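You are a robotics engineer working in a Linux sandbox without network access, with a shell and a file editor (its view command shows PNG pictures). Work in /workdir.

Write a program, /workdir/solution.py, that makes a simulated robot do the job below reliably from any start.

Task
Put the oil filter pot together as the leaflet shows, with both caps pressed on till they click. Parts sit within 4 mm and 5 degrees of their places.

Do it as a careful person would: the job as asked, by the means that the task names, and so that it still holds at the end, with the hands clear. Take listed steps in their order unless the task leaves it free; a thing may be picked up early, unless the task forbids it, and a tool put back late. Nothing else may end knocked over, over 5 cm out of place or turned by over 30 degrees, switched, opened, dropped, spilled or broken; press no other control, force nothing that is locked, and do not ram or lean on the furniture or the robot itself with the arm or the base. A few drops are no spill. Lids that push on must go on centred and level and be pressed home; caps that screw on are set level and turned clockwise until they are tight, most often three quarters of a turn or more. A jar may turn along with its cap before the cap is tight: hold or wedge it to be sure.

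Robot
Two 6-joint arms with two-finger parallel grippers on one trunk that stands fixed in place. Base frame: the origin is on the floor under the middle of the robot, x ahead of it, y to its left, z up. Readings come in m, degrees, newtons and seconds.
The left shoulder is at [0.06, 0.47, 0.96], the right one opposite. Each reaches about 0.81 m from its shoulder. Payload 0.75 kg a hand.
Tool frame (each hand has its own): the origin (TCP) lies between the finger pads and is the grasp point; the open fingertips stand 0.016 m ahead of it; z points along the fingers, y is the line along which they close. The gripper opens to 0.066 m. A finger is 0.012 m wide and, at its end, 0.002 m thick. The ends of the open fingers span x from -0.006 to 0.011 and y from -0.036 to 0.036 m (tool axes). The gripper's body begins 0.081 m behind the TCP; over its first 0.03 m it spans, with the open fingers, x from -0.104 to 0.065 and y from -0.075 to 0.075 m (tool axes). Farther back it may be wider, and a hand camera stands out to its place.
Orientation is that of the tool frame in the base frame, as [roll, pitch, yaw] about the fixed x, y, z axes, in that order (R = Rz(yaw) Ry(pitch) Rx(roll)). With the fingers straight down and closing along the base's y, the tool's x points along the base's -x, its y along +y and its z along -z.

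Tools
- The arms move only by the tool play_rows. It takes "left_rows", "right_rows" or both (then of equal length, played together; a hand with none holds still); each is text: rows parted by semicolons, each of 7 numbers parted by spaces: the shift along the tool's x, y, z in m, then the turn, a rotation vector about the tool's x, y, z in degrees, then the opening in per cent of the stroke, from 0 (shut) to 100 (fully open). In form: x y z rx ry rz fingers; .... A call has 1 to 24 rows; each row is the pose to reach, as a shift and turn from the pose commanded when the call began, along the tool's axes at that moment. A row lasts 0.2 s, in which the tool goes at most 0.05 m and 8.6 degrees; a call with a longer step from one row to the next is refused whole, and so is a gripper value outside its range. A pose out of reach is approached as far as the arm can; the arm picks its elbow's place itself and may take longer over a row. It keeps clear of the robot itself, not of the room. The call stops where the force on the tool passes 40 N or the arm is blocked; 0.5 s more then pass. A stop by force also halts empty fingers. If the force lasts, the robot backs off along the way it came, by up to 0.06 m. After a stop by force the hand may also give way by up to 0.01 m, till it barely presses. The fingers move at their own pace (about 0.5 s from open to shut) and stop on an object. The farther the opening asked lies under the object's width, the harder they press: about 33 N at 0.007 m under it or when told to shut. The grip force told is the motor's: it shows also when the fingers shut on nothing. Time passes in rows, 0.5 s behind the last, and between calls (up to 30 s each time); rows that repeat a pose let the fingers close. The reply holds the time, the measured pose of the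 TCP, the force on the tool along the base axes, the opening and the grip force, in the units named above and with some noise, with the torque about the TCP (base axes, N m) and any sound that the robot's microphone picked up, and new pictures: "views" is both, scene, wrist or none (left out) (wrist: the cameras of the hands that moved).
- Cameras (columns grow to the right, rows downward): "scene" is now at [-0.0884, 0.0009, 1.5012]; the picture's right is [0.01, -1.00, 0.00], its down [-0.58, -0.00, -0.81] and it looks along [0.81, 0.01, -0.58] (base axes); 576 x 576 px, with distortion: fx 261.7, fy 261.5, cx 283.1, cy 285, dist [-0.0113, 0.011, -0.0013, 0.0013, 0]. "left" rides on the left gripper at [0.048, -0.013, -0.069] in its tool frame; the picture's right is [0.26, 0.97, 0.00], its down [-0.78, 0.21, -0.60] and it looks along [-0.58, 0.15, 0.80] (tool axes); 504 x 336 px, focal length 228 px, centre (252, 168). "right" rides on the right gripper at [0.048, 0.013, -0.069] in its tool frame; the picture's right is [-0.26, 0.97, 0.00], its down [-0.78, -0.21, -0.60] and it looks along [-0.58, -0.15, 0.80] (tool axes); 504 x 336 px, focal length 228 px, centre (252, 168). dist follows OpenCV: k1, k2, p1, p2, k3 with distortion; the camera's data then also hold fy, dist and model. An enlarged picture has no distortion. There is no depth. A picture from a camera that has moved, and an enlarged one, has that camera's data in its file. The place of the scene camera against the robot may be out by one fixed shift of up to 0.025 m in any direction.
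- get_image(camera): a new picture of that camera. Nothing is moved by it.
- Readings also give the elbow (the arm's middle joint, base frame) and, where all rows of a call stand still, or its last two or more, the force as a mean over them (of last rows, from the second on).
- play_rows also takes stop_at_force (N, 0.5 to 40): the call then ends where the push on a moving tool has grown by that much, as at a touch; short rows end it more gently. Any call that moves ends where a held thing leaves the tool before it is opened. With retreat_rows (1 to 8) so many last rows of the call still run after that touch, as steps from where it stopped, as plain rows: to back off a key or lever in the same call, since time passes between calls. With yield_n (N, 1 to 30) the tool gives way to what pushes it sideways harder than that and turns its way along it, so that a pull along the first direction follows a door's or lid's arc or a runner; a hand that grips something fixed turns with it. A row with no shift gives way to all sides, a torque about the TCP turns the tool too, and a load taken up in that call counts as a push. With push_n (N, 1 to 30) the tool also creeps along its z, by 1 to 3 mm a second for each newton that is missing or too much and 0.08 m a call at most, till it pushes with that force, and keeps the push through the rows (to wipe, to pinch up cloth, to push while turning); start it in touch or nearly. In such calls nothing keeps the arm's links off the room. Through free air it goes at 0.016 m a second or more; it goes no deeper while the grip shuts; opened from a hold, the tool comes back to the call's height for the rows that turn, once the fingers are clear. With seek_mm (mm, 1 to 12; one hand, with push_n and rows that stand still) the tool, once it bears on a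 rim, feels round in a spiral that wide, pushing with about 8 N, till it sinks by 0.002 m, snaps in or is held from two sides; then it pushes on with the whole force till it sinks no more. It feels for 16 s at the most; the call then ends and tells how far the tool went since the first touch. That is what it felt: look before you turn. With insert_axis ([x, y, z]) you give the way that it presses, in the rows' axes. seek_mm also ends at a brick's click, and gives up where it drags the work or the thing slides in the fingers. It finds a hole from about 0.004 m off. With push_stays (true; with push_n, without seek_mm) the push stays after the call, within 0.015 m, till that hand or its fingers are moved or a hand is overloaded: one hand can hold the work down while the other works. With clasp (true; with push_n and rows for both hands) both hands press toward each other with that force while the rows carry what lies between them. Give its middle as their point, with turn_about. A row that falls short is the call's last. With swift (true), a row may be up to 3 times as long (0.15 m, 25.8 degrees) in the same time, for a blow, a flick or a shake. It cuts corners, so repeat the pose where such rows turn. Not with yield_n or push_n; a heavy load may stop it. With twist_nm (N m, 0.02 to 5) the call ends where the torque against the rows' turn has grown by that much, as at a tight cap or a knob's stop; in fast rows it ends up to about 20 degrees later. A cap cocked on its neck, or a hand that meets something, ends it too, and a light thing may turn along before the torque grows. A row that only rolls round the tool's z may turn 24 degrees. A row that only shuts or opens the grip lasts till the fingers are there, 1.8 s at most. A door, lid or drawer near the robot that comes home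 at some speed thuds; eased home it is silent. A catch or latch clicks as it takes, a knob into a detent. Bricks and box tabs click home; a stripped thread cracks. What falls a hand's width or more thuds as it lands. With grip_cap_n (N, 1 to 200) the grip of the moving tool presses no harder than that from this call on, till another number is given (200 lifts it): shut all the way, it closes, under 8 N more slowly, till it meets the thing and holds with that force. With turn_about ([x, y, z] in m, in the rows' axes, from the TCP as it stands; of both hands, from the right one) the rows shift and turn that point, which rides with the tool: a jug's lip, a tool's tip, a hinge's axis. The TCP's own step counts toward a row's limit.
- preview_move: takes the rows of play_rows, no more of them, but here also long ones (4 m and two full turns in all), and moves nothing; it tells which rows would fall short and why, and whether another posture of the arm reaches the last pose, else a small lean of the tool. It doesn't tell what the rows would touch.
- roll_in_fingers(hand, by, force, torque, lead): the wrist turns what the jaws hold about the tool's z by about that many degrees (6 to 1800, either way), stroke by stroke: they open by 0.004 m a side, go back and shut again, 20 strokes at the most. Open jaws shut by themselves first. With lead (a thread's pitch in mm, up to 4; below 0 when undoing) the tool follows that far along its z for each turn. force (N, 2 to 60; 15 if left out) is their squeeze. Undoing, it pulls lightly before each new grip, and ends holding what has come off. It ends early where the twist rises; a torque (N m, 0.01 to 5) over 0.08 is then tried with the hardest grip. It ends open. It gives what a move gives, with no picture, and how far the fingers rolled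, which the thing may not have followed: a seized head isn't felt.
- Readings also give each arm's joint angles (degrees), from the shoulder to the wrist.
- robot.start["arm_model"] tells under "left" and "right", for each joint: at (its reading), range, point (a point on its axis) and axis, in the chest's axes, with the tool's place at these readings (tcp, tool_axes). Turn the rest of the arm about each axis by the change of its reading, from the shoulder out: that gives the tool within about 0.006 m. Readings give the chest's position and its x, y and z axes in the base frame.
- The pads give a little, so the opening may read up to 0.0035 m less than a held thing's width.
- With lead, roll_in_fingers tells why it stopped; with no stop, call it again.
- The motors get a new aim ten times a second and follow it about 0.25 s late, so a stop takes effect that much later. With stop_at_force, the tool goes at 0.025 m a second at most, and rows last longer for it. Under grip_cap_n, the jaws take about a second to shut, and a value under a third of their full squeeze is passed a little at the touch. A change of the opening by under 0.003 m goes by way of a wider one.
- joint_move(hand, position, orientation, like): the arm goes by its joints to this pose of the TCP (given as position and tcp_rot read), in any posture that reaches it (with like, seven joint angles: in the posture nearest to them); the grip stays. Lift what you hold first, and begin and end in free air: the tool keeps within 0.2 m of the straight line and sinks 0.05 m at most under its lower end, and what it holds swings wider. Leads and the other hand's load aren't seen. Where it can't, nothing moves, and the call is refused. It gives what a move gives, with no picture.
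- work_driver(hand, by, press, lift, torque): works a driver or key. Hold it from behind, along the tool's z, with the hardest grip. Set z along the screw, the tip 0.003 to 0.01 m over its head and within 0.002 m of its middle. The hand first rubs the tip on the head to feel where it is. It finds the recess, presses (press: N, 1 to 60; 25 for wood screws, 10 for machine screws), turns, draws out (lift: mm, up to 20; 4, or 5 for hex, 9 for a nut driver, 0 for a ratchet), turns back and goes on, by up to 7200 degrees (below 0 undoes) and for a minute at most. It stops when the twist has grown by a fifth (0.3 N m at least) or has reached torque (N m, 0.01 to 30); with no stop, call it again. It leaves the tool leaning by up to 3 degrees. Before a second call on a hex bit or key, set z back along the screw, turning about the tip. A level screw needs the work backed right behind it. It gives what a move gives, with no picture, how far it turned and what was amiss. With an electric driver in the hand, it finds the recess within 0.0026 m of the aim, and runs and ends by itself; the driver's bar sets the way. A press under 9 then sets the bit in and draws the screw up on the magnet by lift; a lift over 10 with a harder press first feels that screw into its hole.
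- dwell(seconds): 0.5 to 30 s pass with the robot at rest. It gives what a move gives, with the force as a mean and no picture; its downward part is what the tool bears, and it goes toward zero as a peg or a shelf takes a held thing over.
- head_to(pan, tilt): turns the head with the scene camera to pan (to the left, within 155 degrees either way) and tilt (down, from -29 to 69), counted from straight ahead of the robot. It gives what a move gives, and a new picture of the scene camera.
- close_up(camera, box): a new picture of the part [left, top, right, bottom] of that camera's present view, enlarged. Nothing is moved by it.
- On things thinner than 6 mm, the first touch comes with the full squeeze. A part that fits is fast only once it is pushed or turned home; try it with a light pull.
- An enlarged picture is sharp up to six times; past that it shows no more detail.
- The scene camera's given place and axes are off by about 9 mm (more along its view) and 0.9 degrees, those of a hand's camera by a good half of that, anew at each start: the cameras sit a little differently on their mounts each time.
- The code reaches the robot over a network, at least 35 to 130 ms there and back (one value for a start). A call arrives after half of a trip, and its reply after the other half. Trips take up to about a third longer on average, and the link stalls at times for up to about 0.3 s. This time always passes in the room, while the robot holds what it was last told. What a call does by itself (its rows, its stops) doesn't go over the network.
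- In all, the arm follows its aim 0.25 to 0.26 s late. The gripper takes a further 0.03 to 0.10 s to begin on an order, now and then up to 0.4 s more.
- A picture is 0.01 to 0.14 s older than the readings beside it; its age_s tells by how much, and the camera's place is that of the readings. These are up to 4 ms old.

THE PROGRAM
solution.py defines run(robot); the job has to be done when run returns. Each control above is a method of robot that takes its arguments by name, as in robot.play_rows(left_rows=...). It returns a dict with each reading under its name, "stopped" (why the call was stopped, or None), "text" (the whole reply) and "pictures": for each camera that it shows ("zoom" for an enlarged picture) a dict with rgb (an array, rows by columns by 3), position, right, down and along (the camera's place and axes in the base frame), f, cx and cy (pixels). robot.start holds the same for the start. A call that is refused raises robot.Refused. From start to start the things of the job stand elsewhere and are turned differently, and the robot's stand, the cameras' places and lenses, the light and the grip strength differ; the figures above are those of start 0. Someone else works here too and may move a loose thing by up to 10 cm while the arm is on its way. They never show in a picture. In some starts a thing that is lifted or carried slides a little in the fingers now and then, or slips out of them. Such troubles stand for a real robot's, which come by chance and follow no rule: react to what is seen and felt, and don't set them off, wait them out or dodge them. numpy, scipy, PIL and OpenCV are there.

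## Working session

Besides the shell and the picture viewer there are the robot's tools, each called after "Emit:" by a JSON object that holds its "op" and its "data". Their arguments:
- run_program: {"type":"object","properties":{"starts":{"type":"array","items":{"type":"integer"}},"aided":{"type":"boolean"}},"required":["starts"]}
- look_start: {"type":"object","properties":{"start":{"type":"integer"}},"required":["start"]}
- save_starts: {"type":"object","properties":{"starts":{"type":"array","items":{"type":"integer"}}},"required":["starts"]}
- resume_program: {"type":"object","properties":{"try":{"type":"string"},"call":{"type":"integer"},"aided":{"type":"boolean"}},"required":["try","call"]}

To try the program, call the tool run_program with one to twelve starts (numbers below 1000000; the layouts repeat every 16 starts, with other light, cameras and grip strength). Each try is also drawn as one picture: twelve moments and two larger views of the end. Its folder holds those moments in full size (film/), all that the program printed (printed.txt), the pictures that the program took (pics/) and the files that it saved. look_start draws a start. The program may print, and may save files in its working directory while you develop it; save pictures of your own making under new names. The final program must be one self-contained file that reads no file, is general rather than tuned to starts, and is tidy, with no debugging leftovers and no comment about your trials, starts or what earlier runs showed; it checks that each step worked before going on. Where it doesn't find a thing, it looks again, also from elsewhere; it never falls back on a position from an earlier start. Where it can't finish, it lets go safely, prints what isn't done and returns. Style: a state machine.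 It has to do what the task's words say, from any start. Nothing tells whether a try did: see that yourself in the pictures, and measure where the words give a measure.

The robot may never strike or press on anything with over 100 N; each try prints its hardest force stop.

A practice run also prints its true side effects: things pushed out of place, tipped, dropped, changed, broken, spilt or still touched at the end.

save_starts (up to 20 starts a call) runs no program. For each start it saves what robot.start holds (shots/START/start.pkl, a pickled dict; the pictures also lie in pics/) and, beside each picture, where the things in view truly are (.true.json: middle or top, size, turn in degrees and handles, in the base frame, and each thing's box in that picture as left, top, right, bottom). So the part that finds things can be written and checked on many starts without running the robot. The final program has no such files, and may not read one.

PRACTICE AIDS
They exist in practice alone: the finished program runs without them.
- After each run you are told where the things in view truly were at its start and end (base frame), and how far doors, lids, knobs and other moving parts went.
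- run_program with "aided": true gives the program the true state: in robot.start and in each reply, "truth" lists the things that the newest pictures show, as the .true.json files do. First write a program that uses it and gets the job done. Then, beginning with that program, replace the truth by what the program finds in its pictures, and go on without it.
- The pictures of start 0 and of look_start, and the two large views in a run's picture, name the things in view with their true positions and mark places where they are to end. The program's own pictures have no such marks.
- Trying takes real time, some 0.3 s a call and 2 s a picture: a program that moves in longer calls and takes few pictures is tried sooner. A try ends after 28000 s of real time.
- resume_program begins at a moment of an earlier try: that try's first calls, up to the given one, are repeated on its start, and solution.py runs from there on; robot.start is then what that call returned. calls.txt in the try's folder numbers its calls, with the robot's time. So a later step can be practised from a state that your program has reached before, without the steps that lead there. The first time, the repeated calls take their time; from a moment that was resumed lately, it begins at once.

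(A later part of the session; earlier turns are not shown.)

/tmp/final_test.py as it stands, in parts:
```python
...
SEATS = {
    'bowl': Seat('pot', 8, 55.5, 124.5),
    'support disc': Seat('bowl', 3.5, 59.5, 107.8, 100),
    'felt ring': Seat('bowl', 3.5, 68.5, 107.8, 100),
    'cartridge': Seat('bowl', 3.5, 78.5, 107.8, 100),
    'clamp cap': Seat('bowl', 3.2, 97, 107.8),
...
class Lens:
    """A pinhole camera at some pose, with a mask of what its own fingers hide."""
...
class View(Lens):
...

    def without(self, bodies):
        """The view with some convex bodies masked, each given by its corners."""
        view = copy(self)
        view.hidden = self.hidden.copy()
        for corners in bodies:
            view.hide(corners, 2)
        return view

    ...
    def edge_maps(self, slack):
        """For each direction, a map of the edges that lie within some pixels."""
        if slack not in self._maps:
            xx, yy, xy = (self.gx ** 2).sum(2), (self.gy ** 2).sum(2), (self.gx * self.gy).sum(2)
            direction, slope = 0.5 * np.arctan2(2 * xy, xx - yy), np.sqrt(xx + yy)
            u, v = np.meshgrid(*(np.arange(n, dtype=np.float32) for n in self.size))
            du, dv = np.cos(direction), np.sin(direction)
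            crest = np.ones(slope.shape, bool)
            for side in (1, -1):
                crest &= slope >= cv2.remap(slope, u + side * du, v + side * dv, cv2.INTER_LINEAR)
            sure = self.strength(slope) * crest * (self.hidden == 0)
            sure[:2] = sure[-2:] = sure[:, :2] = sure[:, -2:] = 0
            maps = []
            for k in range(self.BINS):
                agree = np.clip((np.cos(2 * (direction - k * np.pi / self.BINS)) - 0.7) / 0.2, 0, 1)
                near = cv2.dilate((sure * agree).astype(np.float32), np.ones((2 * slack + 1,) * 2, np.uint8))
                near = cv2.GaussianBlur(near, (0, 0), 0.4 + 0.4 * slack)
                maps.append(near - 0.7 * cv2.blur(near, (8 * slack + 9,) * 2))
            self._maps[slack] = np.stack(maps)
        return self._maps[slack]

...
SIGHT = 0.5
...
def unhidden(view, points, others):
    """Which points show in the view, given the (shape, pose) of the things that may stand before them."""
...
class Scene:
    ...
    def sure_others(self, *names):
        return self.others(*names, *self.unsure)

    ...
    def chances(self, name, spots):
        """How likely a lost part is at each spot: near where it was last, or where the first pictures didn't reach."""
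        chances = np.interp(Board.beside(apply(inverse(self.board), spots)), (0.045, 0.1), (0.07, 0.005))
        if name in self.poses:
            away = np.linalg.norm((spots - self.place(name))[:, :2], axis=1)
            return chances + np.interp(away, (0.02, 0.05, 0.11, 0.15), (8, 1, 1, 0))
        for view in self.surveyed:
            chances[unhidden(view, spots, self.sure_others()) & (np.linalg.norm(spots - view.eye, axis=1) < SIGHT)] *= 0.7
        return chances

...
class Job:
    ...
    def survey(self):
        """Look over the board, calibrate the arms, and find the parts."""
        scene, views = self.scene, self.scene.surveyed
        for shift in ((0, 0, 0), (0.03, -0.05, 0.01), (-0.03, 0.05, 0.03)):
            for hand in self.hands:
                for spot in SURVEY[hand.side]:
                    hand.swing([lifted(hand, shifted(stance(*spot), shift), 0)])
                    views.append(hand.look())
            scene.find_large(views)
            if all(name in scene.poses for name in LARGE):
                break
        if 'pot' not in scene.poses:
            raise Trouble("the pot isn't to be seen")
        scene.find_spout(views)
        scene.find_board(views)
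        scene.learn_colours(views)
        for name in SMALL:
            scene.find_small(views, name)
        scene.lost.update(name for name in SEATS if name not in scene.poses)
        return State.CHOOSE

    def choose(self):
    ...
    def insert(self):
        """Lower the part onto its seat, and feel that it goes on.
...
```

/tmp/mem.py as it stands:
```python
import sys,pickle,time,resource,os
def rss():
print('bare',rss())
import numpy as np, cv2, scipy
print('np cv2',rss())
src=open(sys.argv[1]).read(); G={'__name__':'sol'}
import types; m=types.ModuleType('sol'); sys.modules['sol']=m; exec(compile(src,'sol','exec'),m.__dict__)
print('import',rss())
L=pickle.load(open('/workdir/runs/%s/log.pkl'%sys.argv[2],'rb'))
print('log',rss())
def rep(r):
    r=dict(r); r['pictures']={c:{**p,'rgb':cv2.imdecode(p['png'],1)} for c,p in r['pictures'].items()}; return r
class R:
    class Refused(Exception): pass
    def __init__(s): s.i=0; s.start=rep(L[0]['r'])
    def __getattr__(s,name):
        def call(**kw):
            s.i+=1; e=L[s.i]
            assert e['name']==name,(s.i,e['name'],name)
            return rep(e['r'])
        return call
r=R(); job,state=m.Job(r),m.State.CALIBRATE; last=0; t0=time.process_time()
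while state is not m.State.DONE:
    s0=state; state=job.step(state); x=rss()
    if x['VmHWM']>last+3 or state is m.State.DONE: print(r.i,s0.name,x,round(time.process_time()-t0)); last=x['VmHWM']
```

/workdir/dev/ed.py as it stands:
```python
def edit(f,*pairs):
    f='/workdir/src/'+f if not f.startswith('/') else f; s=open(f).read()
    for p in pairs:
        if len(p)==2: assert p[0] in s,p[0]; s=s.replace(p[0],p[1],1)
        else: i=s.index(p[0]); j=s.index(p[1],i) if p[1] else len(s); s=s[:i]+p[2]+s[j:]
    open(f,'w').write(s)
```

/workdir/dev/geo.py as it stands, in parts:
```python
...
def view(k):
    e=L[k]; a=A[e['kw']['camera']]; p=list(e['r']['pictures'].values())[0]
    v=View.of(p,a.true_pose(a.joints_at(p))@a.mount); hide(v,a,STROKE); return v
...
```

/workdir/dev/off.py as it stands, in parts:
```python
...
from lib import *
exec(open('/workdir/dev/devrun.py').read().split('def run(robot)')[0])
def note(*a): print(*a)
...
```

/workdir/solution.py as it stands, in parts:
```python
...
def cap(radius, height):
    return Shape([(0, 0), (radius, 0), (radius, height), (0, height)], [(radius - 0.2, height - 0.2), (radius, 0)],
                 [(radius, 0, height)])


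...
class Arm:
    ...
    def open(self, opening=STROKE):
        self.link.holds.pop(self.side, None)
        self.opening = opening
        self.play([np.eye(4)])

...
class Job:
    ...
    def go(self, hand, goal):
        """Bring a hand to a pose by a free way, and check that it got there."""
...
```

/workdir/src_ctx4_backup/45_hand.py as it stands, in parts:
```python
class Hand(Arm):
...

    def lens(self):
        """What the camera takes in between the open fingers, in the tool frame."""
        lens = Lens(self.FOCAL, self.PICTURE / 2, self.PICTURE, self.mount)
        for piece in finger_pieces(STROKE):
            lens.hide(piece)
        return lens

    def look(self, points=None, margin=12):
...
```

```bash
cd /workdir; export OMP_NUM_THREADS=1 OPENBLAS_NUM_THREADS=1; rm -rf /tmp/src_ctx14; cp -r src /tmp/src_ctx14; cat > /tmp/e.py <<'E'
import sys; sys.path.insert(0,'/workdir/dev')
from ed import edit
edit('30_vision.py', ("self._maps[slack] = np.stack(maps)", "self._maps = {slack: np.stack(maps)}"),
 ('''    def without(self, bodies):''','''    def lens(self):
        """What the view takes in, without its picture."""
        lens = Lens(self.focal, self.centre, self.size, self.pose)
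        lens.hidden = self.hidden
        return lens

    def without(self, bodies):'''))
edit('80_job.py', ("scene, views = self.scene, self.scene.surveyed", "scene, views = self.scene, []"),
 ("""        scene.lost.update(name for name in SEATS if name not in scene.poses)
""","""        scene.lost.update(name for name in SEATS if name not in scene.poses)
        scene.surveyed = [view.lens() for view in views]
"""))
edit('55_scene.py', ("""        for view in self.surveyed:
            chances[unhidden(view, spots, self.sure_others()) & (np.linalg.norm(spots - view.eye, axis=1) < SIGHT)] *= 0.7""",
"""        for lens in self.surveyed:
            chances[unhidden(lens, spots, self.sure_others()) & (np.linalg.norm(spots - lens.eye, axis=1) < SIGHT)] *= 0.7"""))
E
python3 /tmp/e.py; grep -n surveyed src/*.py; dev/final.sh /tmp/final_test.py; sed -i "s/assert e\['name'\]==name,(s.i,e\['name'\],name)/assert e['name']==name and e['kw']==kw,(s.i,e['name'],name,e['kw'],kw)/" /tmp/mem.py; (python3 /tmp/mem.py /tmp/final_test.py 043_start77 > /tmp/m1.txt 2>&1 &) ; python3 /tmp/mem.py /tmp/final_test.py 043_start71 2>&1 | cut -c1-600; sleep 8; cut -c1-600 /tmp/m1.txt
```

```text
src/55_scene.py:15:        self.board, self.wood, self.surveyed = None, {}, []
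src/55_scene.py:161:        for lens in self.surveyed:
src/80_job.py:313:        scene.surveyed = [view.lens() for view in views]
2509 /tmp/final_test.py
bare {'VmRSS': 12, 'VmHWM': 12, 'RssAnon': 4}
np cv2 {'VmRSS': 45, 'VmHWM': 45, 'RssAnon': 18}
import {'VmRSS': 107, 'VmHWM': 107, 'RssAnon': 58}
log {'VmRSS': 128, 'VmHWM': 128, 'RssAnon': 79}
6 CALIBRATE {'VmRSS': 147, 'VmHWM': 166, 'RssAnon': 92} 0
45 SURVEY {'VmRSS': 273, 'VmHWM': 399, 'RssAnon': 216} 60
Done: all parts are in place, and both caps have clicked.
300 WITHDRAW {'VmRSS': 274, 'VmHWM': 399, 'RssAnon': 216} 107
```

```bash
cd /workdir; head -30 /tmp/final_test.py; cat dev/final.sh; cat src/40_arm.py src/60_routes.py
```

```text
from collections import Counter
from copy import copy
from dataclasses import dataclass
from enum import Enum, auto
from functools import lru_cache, reduce
from itertools import product

import cv2
import numpy as np
from numpy.lib.stride_tricks import sliding_window_view
from scipy.optimize import least_squares
from scipy.spatial.transform import Rotation

MM = 0.001
UP = np.array([0.0, 0.0, 1.0])
COUNTER_Z, BOARD_Z = 0.914, 0.926


# ---------------------------------------------------------------- geometry

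def unit(v):
    return v / np.linalg.norm(v, axis=-1, keepdims=True)


def turn(vector):
    """Rotation matrix of a rotation vector in degrees."""
    return Rotation.from_rotvec(np.array(vector, float), degrees=True).as_matrix()


def turn_vector(matrix):
#!/bin/bash
# the final program: src without the notes and sketches
cd /workdir; out=${1:-solution.py}
cat src/*.py | grep -vE '^\s*(note|sketch)\(' > $out
python3 -c "import ast,sys;ast.parse(open('$out').read())" && ! grep -nE '\b(note|sketch)\(' $out; wc -l $out


# ---------------------------------------------------------------- the arms

UPPER_ARM, FOREARM, WRIST_TO_TCP, CRANK = 0.3059, 0.3, 0.1997, 11.31
STROKE = 0.066
DEAD_BAND = np.array([0.08, 0.65, 0.25, 0.05, 0.12, 0.05])
JOINT_LIMITS = np.array([(-172, -100, CRANK + 20, -172, 5, -172), (172, 68, 170, 172, 124, 172)])


def tool_rotation(azimuth, lean):
    """Fingers down, leaning toward the azimuth, with the camera on the opposite side."""
    return about_z(azimuth) @ about_y(180 - lean)


class Trouble(Exception):
    """The job can't go on."""


class Dropped(Exception):
    """A hand has lost what it held."""


class Link:
    """The robot with its latest readings, the sounds that it has heard, and the gap of each hand that holds a thing."""

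    def __init__(self, robot):
        self.robot, self.readings = robot, robot.start
        self.sounds, self.holds = [], {}

    def call(self, control, **arguments):
        try:
            reply = getattr(self.robot, control)(**arguments)
        except self.robot.Refused as refusal:
            raise Trouble(f'the robot refused a call: {refusal}') from refusal
        self.sounds += str(reply.get('heard', '')).split(', ')
        return reply

    def play(self, **arguments):
        self.readings = self.call('play_rows', **arguments)
        if any(self.readings[f'{side}_finger_gap'] < gap / 2 for side, gap in self.holds.items()):
            self.holds.clear()
            raise Dropped
        return self.readings['stopped']

    @property
    def clicked(self):
        """Whether a cap has clicked on, and has not popped off since."""
        return [sound for sound in ['pop', *self.sounds] if sound in ('snap', 'click', 'pop')][-1] != 'pop'


class Arm:
    """One arm. Poses are true ones: the errors of the joint readings and of the camera's mount are allowed for."""

    def __init__(self, link, side):
        self.link, self.side = link, side
        self.sign = -1 if side == 'left' else 1
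        self.shoulder = np.array([0.06, -0.47 * self.sign, 0.96])
        self.given_mount = inverse(self.reading) @ camera_pose(link.readings['pictures'][side])
        self.mount = self.given_mount
        self.errors = np.zeros(9)
        self.slack = np.zeros(6)
        self.opening = STROKE

    # -- kinematics

    def forward(self, joints):
        """The tool's pose at these joint angles."""
        waist = about_z(self.sign * joints[0])
        elbow = self.shoulder + waist @ about_y(joints[1] + CRANK)[:, 2] * UPPER_ARM
        forearm = waist @ about_y(joints[1] + joints[2])
        tool = forearm @ about_z(self.sign * joints[3]) @ about_y(joints[4]) @ about_z(self.sign * joints[5])
        return frame(elbow + forearm[:, 2] * FOREARM + tool[:, 2] * WRIST_TO_TCP, tool)

    def solve(self, poses):
        """Joint angles for tool poses; out of reach, the elbow comes out straight."""
        x, y, z = np.moveaxis(self.wrist(poses) - self.shoulder, -1, 0)
        length = np.minimum(np.sqrt(x * x + y * y + z * z), UPPER_ARM + FOREARM - 1e-6)
        waist, line = np.arctan2(y, x), np.arctan2(np.hypot(x, y), z)
        upper, fore = (np.arccos(np.clip((a * a + length ** 2 - b * b) / (2 * a * length), -1, 1))
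                       for a, b in ((UPPER_ARM, FOREARM), (FOREARM, UPPER_ARM)))
        ahead, side, up = np.moveaxis(poses[..., :3, :3], (-2, -1), (0, 1))
        ahead, side = np.cos(waist) * ahead + np.sin(waist) * side, np.cos(waist) * side - np.sin(waist) * ahead
        c, s = np.cos(line + fore), np.sin(line + fore)
        across, along = c * ahead - s * up, s * ahead + c * up
        angles = np.stack([self.sign * waist, line - upper, upper + fore, self.sign * np.arctan2(side[2], across[2]),
                           np.arccos(np.clip(along[2], -1, 1)), self.sign * np.arctan2(along[1], -along[0])], -1)
        return np.degrees(angles) + [0, -CRANK, CRANK, 0, 0, 0]

    @staticmethod
    def wrist(poses):
        return poses[..., :3, 3] - WRIST_TO_TCP * poses[..., :3, 2]

    def elbow(self, poses):
        waist, shoulder = np.radians(self.solve(poses)[..., :2] * [self.sign, 1] + [0, CRANK]).T
        upper = np.stack([np.sin(shoulder) * np.cos(waist), np.sin(shoulder) * np.sin(waist), np.cos(shoulder)], -1)
        return self.shoulder + UPPER_ARM * upper

    def true_pose(self, joints, errors=None):
        errors = self.errors if errors is None else errors
        return shifted(self.forward(joints + errors[:6]), errors[6:])

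    def joints_for(self, poses):
        """The joint readings at which the tool truly has these poses."""
        return self.solve(shifted(poses, -self.errors[6:])) - self.errors[:6]

    def leeway(self, poses):
        """How many degrees the joints stay inside their limits at these poses; none with the wrist over the shoulder."""
        joints = self.joints_for(poses)
        stretch = joints[..., 2] + min(self.errors[2], 0) - JOINT_LIMITS[0, 2]
        out = np.linalg.norm((self.wrist(poses) - self.shoulder)[..., :2], axis=-1)
        return np.minimum.reduce([(joints - JOINT_LIMITS[0]).min(-1), (JOINT_LIMITS[1] - joints).min(-1), stretch,
                                  (out - 0.08) * 300])

    # -- readings

    @property
    def reading(self):
        angles = np.delete(self.link.readings[f'{self.side}_joint angles'], 2)
        return frame(self.link.readings[f'{self.side}_position'], self.forward(angles)[:3, :3])

    @property
    def joints(self):
        return self.solve(self.reading)

    @property
    def pose(self):
        return self.true_pose(self.joints)

    @property
    def gap(self):
        return self.link.readings[f'{self.side}_finger_gap']

    @property
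    def holding(self):
        return self.side in self.link.holds

    # -- motion. Friction holds a joint still while its command crosses a dead band. slack tells at which side of
    # -- that band each command stands, so that a command that turns round is led across it at once.

    def play(self, steps, **options):
        """Play these poses, given from the commanded one, as rows. Tells why the call was stopped, if it was."""
        rows = [' '.join(f'{n:.5f}' for n in (*step[:3, 3], *turn_vector(step[:3, :3]), 100 * self.opening / STROKE))
                for step in steps]
        return self.link.play(**{f'{self.side}_rows': '; '.join(rows)}, **options)

    def track(self, way, **options):
        """Lead the joints through these readings, one row each."""
        last = self.joints
        commanded = self.forward(last + DEAD_BAND * self.slack)
        for first in range(0, len(way), 24):
            base, steps = inverse(commanded), []
            for joints in way[first:first + 24]:
                moves = np.abs(joints - last) > 0.1
                self.slack, last = np.where(moves, np.sign(joints - last), self.slack), np.where(moves, joints, last)
                commanded = self.forward(joints + DEAD_BAND * self.slack)
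                steps.append(base @ commanded)
            if self.play(steps, **options):
                break
        return self.link.readings['stopped']

    def swing(self, corners):
        """Move the joints evenly from one set of readings to the next."""
        rows, shares = [], np.linspace(0, 1, 40)
        for a, b in zip([self.joints, *corners], corners):
            way = [self.forward(a + share * (b - a)) for share in shares]
            time = np.cumsum([0] + [max(d / 0.033, angle / 6) + 1e-6 for d, angle in map(separation, way, way[1:])])
            rows += [a + share * (b - a) for share in np.interp(np.linspace(0, time[-1], int(time[-1]) + 3), time, shares)]
        return self.track(rows[1:] + rows[-1:])

    def slide(self, goal, speed=0.06, **options):
        """Move the tool along a straight line."""
        start = self.pose
        distance, angle = separation(start, goal)
        count = int(np.ceil(max(distance / (0.2 * speed), angle / 4, 2)))
        rows = [self.joints_for(blend(start, goal, (k + 1) / count)) for k in range(count)]
        return self.track(rows + rows[-1:], **options)

    def settle(self, goal, within=1.0 * MM, tries=8):
        """Move the tool to a pose near by, and correct it till it is there."""
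        for _ in range(tries):
            off = self.pose[:3, 3] - goal[:3, 3]
            if (np.linalg.norm(off * [1, 1, 0.3]) < within and separation(self.pose, goal)[1] < 1.2) or self.slide(goal):
                break

    def nudge(self, point, shift):
        """Shift a point that rides with the tool sideways by the wrist's joints alone, which stick the least."""
        joints, on_tool, steps = self.joints, apply(inverse(self.pose), point), np.eye(6)[3:5]
        effect = np.array([apply(self.true_pose(joints + step), on_tool) - point for step in steps])[:, :2]
        change = np.linalg.solve(effect @ effect.T + (0.7 * MM) ** 2 * np.eye(2), effect @ shift[:2]) @ steps
        return self.track([joints + change / 2] + [joints + change] * 2)

    def push(self, direction, force, seconds):
        """Press in a direction with some force."""
        axis = [float(n) for n in direction @ self.pose[:3, :3]]
        return self.play([np.eye(4)] * int(seconds / 0.2), push_n=force, insert_axis=axis)

    def open(self, opening=STROKE):
        self.link.holds.pop(self.side, None)
        self.opening = opening
        self.play([np.eye(4)])

    def grip(self, width):
        """Shut the fingers. Tells whether they hold something of about this width."""
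        self.opening = 0
        self.play([np.eye(4)])
        if max(width - 5 * MM, width / 4) < self.gap < width + 4 * MM:
            self.link.holds[self.side] = self.gap
        return self.holding


# ---------------------------------------------------------------- keeping clear, and choosing where to look from

# Boxes in the board's frame: the counter and the board, both a little low so that fingertips may come near them,
# then the room kept for the low and the tall things behind the board and for the leaflet beside it.
ROOM = np.array([[(-0.14, 1), (-2, 2), (-1, COUNTER_Z - BOARD_Z - 0.004)],
                 [(-0.1, 0.1), (-0.47, 0.47), (-1, -0.004)],
                 [(0.175, 1), (-2, 2), (-1, 0.015)],
                 [(0.27, 1), (-2, 2), (-1, 0.35)],
                 [(-0.1, 0.13), (-1, -0.505), (-1, 0.26)]])


def clearance(scene, hand, tools, gap, bodies, load=None):
    """How far a hand, its forearm and its load stay from the room and from the bodies, at each of the tool poses."""
    shape = hand_shape(round(gap / MM))
    skin = np.vstack([shape.skin] + ([apply(load.in_hand, SHAPES[load.name].skin)] if load else []))
    padding = np.r_[shape.padding, np.zeros(len(skin) - len(shape.skin)), np.full(6, 0.035)]
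    tools = np.asarray(tools)
    points = np.hstack([apply_each(tools, skin), np.linspace(hand.elbow(tools), hand.wrist(tools), 6, axis=1)])
    x, y, z = points = np.ascontiguousarray(points.reshape(-1, 3).T, np.float32)
    bounds, local = list(zip(points.min(1), points.max(1))), into(scene.board, points.T)
    distance = reduce(np.minimum, [box_distance(local, box) for box in ROOM])
    for body, pose in bodies:
        middle, reach = apply(pose, body.middle), float(body.ball + FAR)
        if box_distance(middle, bounds) < reach:
            x0, y0, z0 = middle.tolist()
            near = np.flatnonzero((x - x0) ** 2 + (y - y0) ** 2 + (z - z0) ** 2 < reach ** 2)
            margin = 0.012 if isinstance(body, HandShape) else 0.0
            distance[near] = np.minimum(distance[near], body.distance(into(pose, points.take(near, 1).T)) - margin)
    return np.minimum((distance.reshape(len(tools), -1) - padding).min(1), FAR)


def lifted(hand, pose, height):
    """The joints for a pose so much higher, drawn in toward the shoulder and leaning out as far as the reach demands."""
    pose = raised(pose, height)
    inward = unit((hand.shoulder - pose[:3, 3]) * [1, 1, 0])
    poses = np.array([frame(pose[:3, 3] + pull * inward, turn(np.cross(UP, inward) * lean) @ pose[:3, :3])
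                      for pull in sorted(span(0.2, 0.01), key=abs) for lean in (0, np.clip(600 * pull, 0, 15))])
    poses = poses[hand.leeway(poses) > 1]
    return hand.joints_for(poses[0]) if len(poses) else None


def sidestep(scene, hand, pose, gap, bodies, load):
    """A pose itself if there is room to rise from it, else the one beside it that has the most."""
    shifts = np.vstack([np.zeros(3), circle(0.02, 0, 12), circle(0.04, 0, 12)])
    shifts = shifts[(hand.leeway(np.array([shifted(pose, shift) for shift in shifts])) > 1) | ~shifts.any(1)]
    steps = [(0.5, 0)] + [(1, height) for height in np.arange(0, 0.14, 0.015)]
    tools = [shifted(pose, share * shift + UP * height) for shift in shifts for share, height in steps]
    rooms = clearance(scene, hand, tools, gap, bodies, load).reshape(len(shifts), -1)
    merits = np.minimum(rooms.min(1), 0.012) + np.minimum(rooms[:, :2].min(1), 0.008) - 0.1 * np.linalg.norm(shifts, axis=1)
    return shifted(pose, shifts[merits.argmax()])


def route(scene, hand, ends, gap, bodies, load):
    """The lowest way between two poses that keeps clear of the bodies, as its corners' joints, and by how much it does.

    It rises from the one end, goes across and sinks to the other; if need be, with a step aside at the ends.
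    """
    heights = 0, 0.04, 0.08, 0.13, 0.19, 0.26
    at_ends = clearance(scene, hand, ends, gap, bodies, load)

    @lru_cache(maxsize=None)
    def corner(end, aside, height):
        if height:
            return lifted(hand, hand.true_pose(corner(end, aside, 0)), height)
        return hand.joints_for(sidestep(scene, hand, ends[end], gap, bodies, load) if aside else ends[end])

    @lru_cache(maxsize=None)
    def spare(first, second):
        a, b = corner(*first), corner(*second)
        if a is None or b is None:
            return -np.inf
        tools = [hand.true_pose(joints) for joints in np.linspace(a, b, int(np.abs(a - b).max() / 3) + 5)]
        from_ends = np.array([[separation(tool, end)[0] for end in ends] for tool in tools])
        rooms = clearance(scene, hand, tools, gap, bodies, load)
        wanted = np.minimum((at_ends + 0.2 * from_ends).min(1), 0.022) - 0.003
        return (rooms - wanted + 3 * np.minimum(rooms - np.minimum(wanted, 0.004), 0)).min()

    best, most = None, -np.inf
    for aside, (up, down) in product((0, 1), sorted(product(heights, heights), key=lambda pair: sum(pair) + max(pair))):
        way = list(dict.fromkeys([(0, 0, 0), (0, aside, 0), (0, aside, up), (1, aside, down), (1, aside, 0), (1, 0, 0)]))
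        least = min(map(spare, way, way[1:]))
        if least > most + 0.001:
            best, most = [corner(*place) for place in way[1:]], least
        if most >= -0.001:
            break
    return best, most


def visible_from(hand, tools, points, bodies):
    """For each tool pose, which points the hand's camera would see."""
    lens = hand.lens()
    local = np.array([apply(inverse(tool), points) for tool in tools])
    seen = lens.shows(lens.project(local)) & lens.frames(lens.project(local), 15)
    eyes = np.broadcast_to(np.array([apply(tool, lens.eye) for tool in tools])[:, None], local.shape)
    for body, pose in bodies:
        back = inverse(pose)
        seen[seen] = ~body.blocks(apply(back, np.broadcast_to(points, local.shape)[seen]), apply(back, eyes[seen]),
                                  0.5 * MM, 3 * MM)
    return seen


def viewpoint(scene, hand, points, weights, handy, taken=(), used=()):
    """The free tool pose from which a hand's camera sees these points best, near a handy one if it can be.

    taken holds bodies that aren't there yet, and used the eyes that have looked in vain.
    Gives the pose's merit, the pose, and which of the points it sees.
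    """
    target, partner = np.average(points, 0, weights), scene.partner(hand)
    ray = hand.mount[:3, :3] @ unit(np.array([0, -0.25, 1]))
    tools = np.array([frame(target - rotation @ (distance * ray + hand.mount[:3, 3]), rotation)
                      for rotation in map(tool_rotation, *lattice(range(0, 360, 15), range(-30, 51, 10)).T)
                      for distance in (0.18, 0.23, 0.28, 0.34, 0.44)] + [handy])
    tools = tools[hand.leeway(tools) > np.r_[np.full(len(tools) - 1, 4), 0]]
    if len(tools):
        tools = tools[clearance(scene, hand, tools, STROKE, [*scene.others(), *partner.bodies, *taken]) > 0.015]
    if not len(tools):
        return -np.inf, None, None
    seen = visible_from(hand, tools, points, scene.sure_others() + partner.bodies)
    rays = target - apply_each(tools, hand.mount[None, :3, 3])[:, 0]
    distances, angles = np.array([separation(tool, handy) for tool in tools]).T
    merits = seen @ weights / weights.sum() - 0.8 * np.linalg.norm(rays, axis=1) - 1.5 * (unit(rays)[:, 2] + 0.7) ** 2 \
        - 0.2 * distances - 0.0004 * angles + 0.08 * (distances == 0)
    merits -= 0.3 * sum(np.linalg.norm(target - rays - eye, axis=1) < 0.06 for eye in used)
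    best = merits.argmax()
    return merits[best], tools[best], seen[best]
```

```bash
cd /workdir; awk '$1>=86 && $1<=135' runs/043_start76/notes.txt | cut -c1-160; echo ....; awk '$1>=255 && $1<=275' runs/043_start77/notes.txt | cut -c1-160
```

```text
86    left felt ring sup 0.90 0.88 seen 0.86 [-0.7 -0.5 -0.1 -0.2 -0.1]
86    left bowl sup 0.89 0.84 seen 0.62 [-0.4 -0.2  0.   0.1  0. ]
86 measured [0, 1] [0.3 0.3 0. ] 68.4 0.3
86 SITS felt ring True False
86 == CHOOSE 334s cpu 51
86 PLAN cartridge left True 3.3 lean 5 [ 401.   88. 1016.]
86 == APPROACH 334s cpu 51
86 go left 2 5
89 closely left cartridge [ 3.8  0.5  3.2 -1.5 -2. ]
89 == GRASP 347s cpu 51
93 down False [ 0.2 -0.1  3. ] 0.0528 True
94 GRIP cartridge sup 0.77 0.74 seen 0.88 [ 0.3  0.3  0.   1.5 -0.4]
94 lift [13. 30.]
95 == CARRY 360s cpu 51
95 go left 2 12
98 == ALIGN 376s cpu 52
99    left cartridge sup 0.81 0.79 seen 0.83 [-0.8  0.7 -0.4 -0.2  5.5]
99    left bowl sup 0.93 0.87 seen 0.54 [ 2.1  1.  -2.6  0.7 -0.4]
99 measured [0, 1] [-1.3  0.8  0. ] 136.3 5.8
102    left cartridge sup 0.62 0.55 seen 0.79 [-0.2  1.7  2.8  6.6  3.5]
102    left bowl sup 0.92 0.91 seen 0.51 [-0.4 -0.9  0.3 -0.  -0.1]
102 measured [0, 1] [-0.1 -3.2 -0. ] 115.6 7.2
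105    left cartridge sup 0.71 0.67 seen 0.83 [ 0.8 -1.6 -2.8 -3.9 -3.1]
105    left bowl sup 0.93 0.91 seen 0.49 [ 0.1  0.1  0.4 -0.   0.1]
105 measured [0, 1] [-1.2  1.4  0. ] 109.1 4.8
108    left cartridge sup 0.71 0.57 seen 0.82 [-0.7  0.9  2.4  2.5  2.5]
108    left bowl sup 0.96 0.93 seen 0.49 [ 0.2  0.1 -0.3  0.  -0. ]
108 measured [0, 1] [ 0.6 -1.1 -0. ] 118.9 3.3
111    left cartridge sup 0.67 0.61 seen 0.83 [ 0.3 -1.6 -1.3 -5.1 -2.1]
111    left bowl sup 0.94 0.92 seen 0.49 [-0.3 -0.1  0.1 -0.  -0. ]
111 measured [0, 1] [-0.5  1.8  0. ] 112.6 5.6
114    left cartridge sup 0.58 0.49 seen 0.82 [-1.4  1.6  1.3  5.2  5. ]
114    left bowl sup 0.94 0.91 seen 0.51 [-0.1  0.  -0.3  0.  -0. ]
114 measured [0, 1] [ 1.2 -2.1 -0. ] 116.4 7.2
117 nudged [-0.6 -0.3 -0. ] 114.4
118 == ALIGN 415s cpu 54
119    left cartridge sup 0.70 0.63 seen 0.82 [-0.9 -1.8 -0.3 -6.3  4.9]
119    left bowl sup 0.94 0.92 seen 0.50 [ 0.4 -0.1  0.5 -0.1  0.1]
119 measured [0, 1] [1.4 0.1 0. ] 126.1 7.4
122 nudged [-0.   0.1  0. ] 112.6
123    left cartridge sup 0.81 0.75 seen 0.83 [ 2.8  0.4 -1.3  0.8 -9. ]
123    left bowl sup 0.94 0.89 seen 0.49 [-0.4 -0.2 -0.3  0.  -0.1]
123 measured [0, 1] [-3.3 -0.6 -0. ] 111.5 8.9
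123 == CHOOSE 424s cpu 55
123 PLAN cartridge left True 2.1 lean 12 [ 401.   88. 1022.]
123 == CARRY 424s cpu 55
123 go left 1 3
125 == ALIGN 441s cpu 55
126    left cartridge sup 0.63 0.49 seen 0.82 [-2.   2.9  2.8 10.5  3.1]
126    left bowl sup 0.70 0.57 seen 0.45 [ 4.4  0.1 -3.  -0.1 -2.5]
126 measured [0, 1] [ 2.3 -4.1  0.1] 146.5 11.6
126 == CHOOSE 443s cpu 56
126 PLAN cartridge left False 7.6 lean 22 [416. 244. 926.]
126 == SET_DOWN 444s cpu 57
126 go left 3 8
129 set down True [-0.3 -0.4 10.1] 0.0512
131 == CHOOSE 465s cpu 57
131 PLAN cartridge left True 3.3 lean 5 [ 401.   88. 1016.]
131 == APPROACH 465s cpu 58
131 go left 1 3
133 closely left cartridge [-1.8 -3.8 -0.7  1.  -0.7]
133 == GRASP 471s cpu 58
....
255 set down False [-0.7  0.1  3.8] 0.0285
257 == CHOOSE 2950s cpu 272
257 PLAN lid left True 3.7 lean 40 [ 494.  182. 1049.]
257 == APPROACH 2951s cpu 272
257 go right 1 14
258 go left 3 0
261 closely left lid [-1.2 -0.2 -2.1 -0.5 -0. ]
261 == GRASP 2972s cpu 273
265 down False [ 0.4 -1.1  2.4] 0.0289 True
266 GRIP lid sup 0.67 0.64 seen 0.59 [ 0.3 -0.5 -0.4  0.1 -0.1]
266 lift [ 9. 26.]
267 == RECOVER 2997s cpu 273
267 DROPPED lid [501. -41. 948.] None ['', '', '']
269 == CHOOSE 3003s cpu 273
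269 == SEARCH 3003s cpu 273
269 search lid left 0.67 0.83 [ 0.49 -0.05  0.98]
269 go left 1 21
272 closely left lid [-0.1  0.1  0.6 -0.   0.1]
272 == CHOOSE 3026s cpu 283
272 PLAN lid left True 3.7 lean 40 [ 494.  182. 1049.]
272 == APPROACH 3027s cpu 283
272 go left 1 7
274 closely left lid [-1.2  1.8 -1.8 -0.1 -0.3]
274 == GRASP 3036s cpu 285
```

```bash
cd /workdir; cut -c1-300 /tmp/m1.txt; python3 - <<'E'
p='/workdir/src/10_geometry.py'; s=open(p).read()
if not s.startswith('"""'):
    s='''"""Put the oil filter pot together: bowl, support disc, felt ring, cartridge, clamp cap, strainer, lid and spout cap.

The parts are found by fitting their outlines to the pictures of the hands' cameras, which also calibrates the arms.
Each part is then gripped, measured in the hand over its seat, lowered onto it, and checked once it has been let go.
The state machine that does so is the class Job, at the end of the file.
"""

'''+s; open(p,'w').write(s)
E
dev/final.sh; python3 dev/lint.py solution.py; grep -nE "open\(|pickle|truth|print\(" solution.py; awk 'length>130' solution.py | wc -l; md5sum solution.py; cp solution.py /tmp/solution_A.py
```

```text
bare {'VmRSS': 12, 'VmHWM': 12, 'RssAnon': 4}
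np cv2 {'VmRSS': 45, 'VmHWM': 45, 'RssAnon': 18}
import {'VmRSS': 106, 'VmHWM': 106, 'RssAnon': 58}
log {'VmRSS': 132, 'VmHWM': 132, 'RssAnon': 83}
6 CALIBRATE {'VmRSS': 151, 'VmHWM': 170, 'RssAnon': 96} 0
25 SURVEY {'VmRSS': 253, 'VmHWM': 290, 'RssAnon': 196} 30
Done: all parts are in place, and both caps have clicked.
338 WITHDRAW {'VmRSS': 255, 'VmHWM': 290, 'RssAnon': 197} 118
2516 solution.py
unused arg distance points
811:    def open(self, opening=STROKE):
1975:            print(f'Trouble: {trouble}.')
2315:            hand.open(handling.opening * MM)
2335:        hand.open(HANDLING['pot'].opening * MM)
2347:        hand.open(HANDLING[plan.name].opening * MM)
2445:        hand.open(HANDLING[plan.name].opening * MM)
2457:        plan.hand.open()
2486:        hand.open(HANDLING[plan.name].opening * MM)
2495:            self.plan.hand.open(HANDLING['pot'].opening * MM)
2504:            print('Not done:', ', '.join(self.scene.pending) + ' not in place.')
2506:            print('Done: all parts are in place, and both caps have clicked.')
0
3c8abb461b29bb3b8b0f58a11006fadb  solution.py
```

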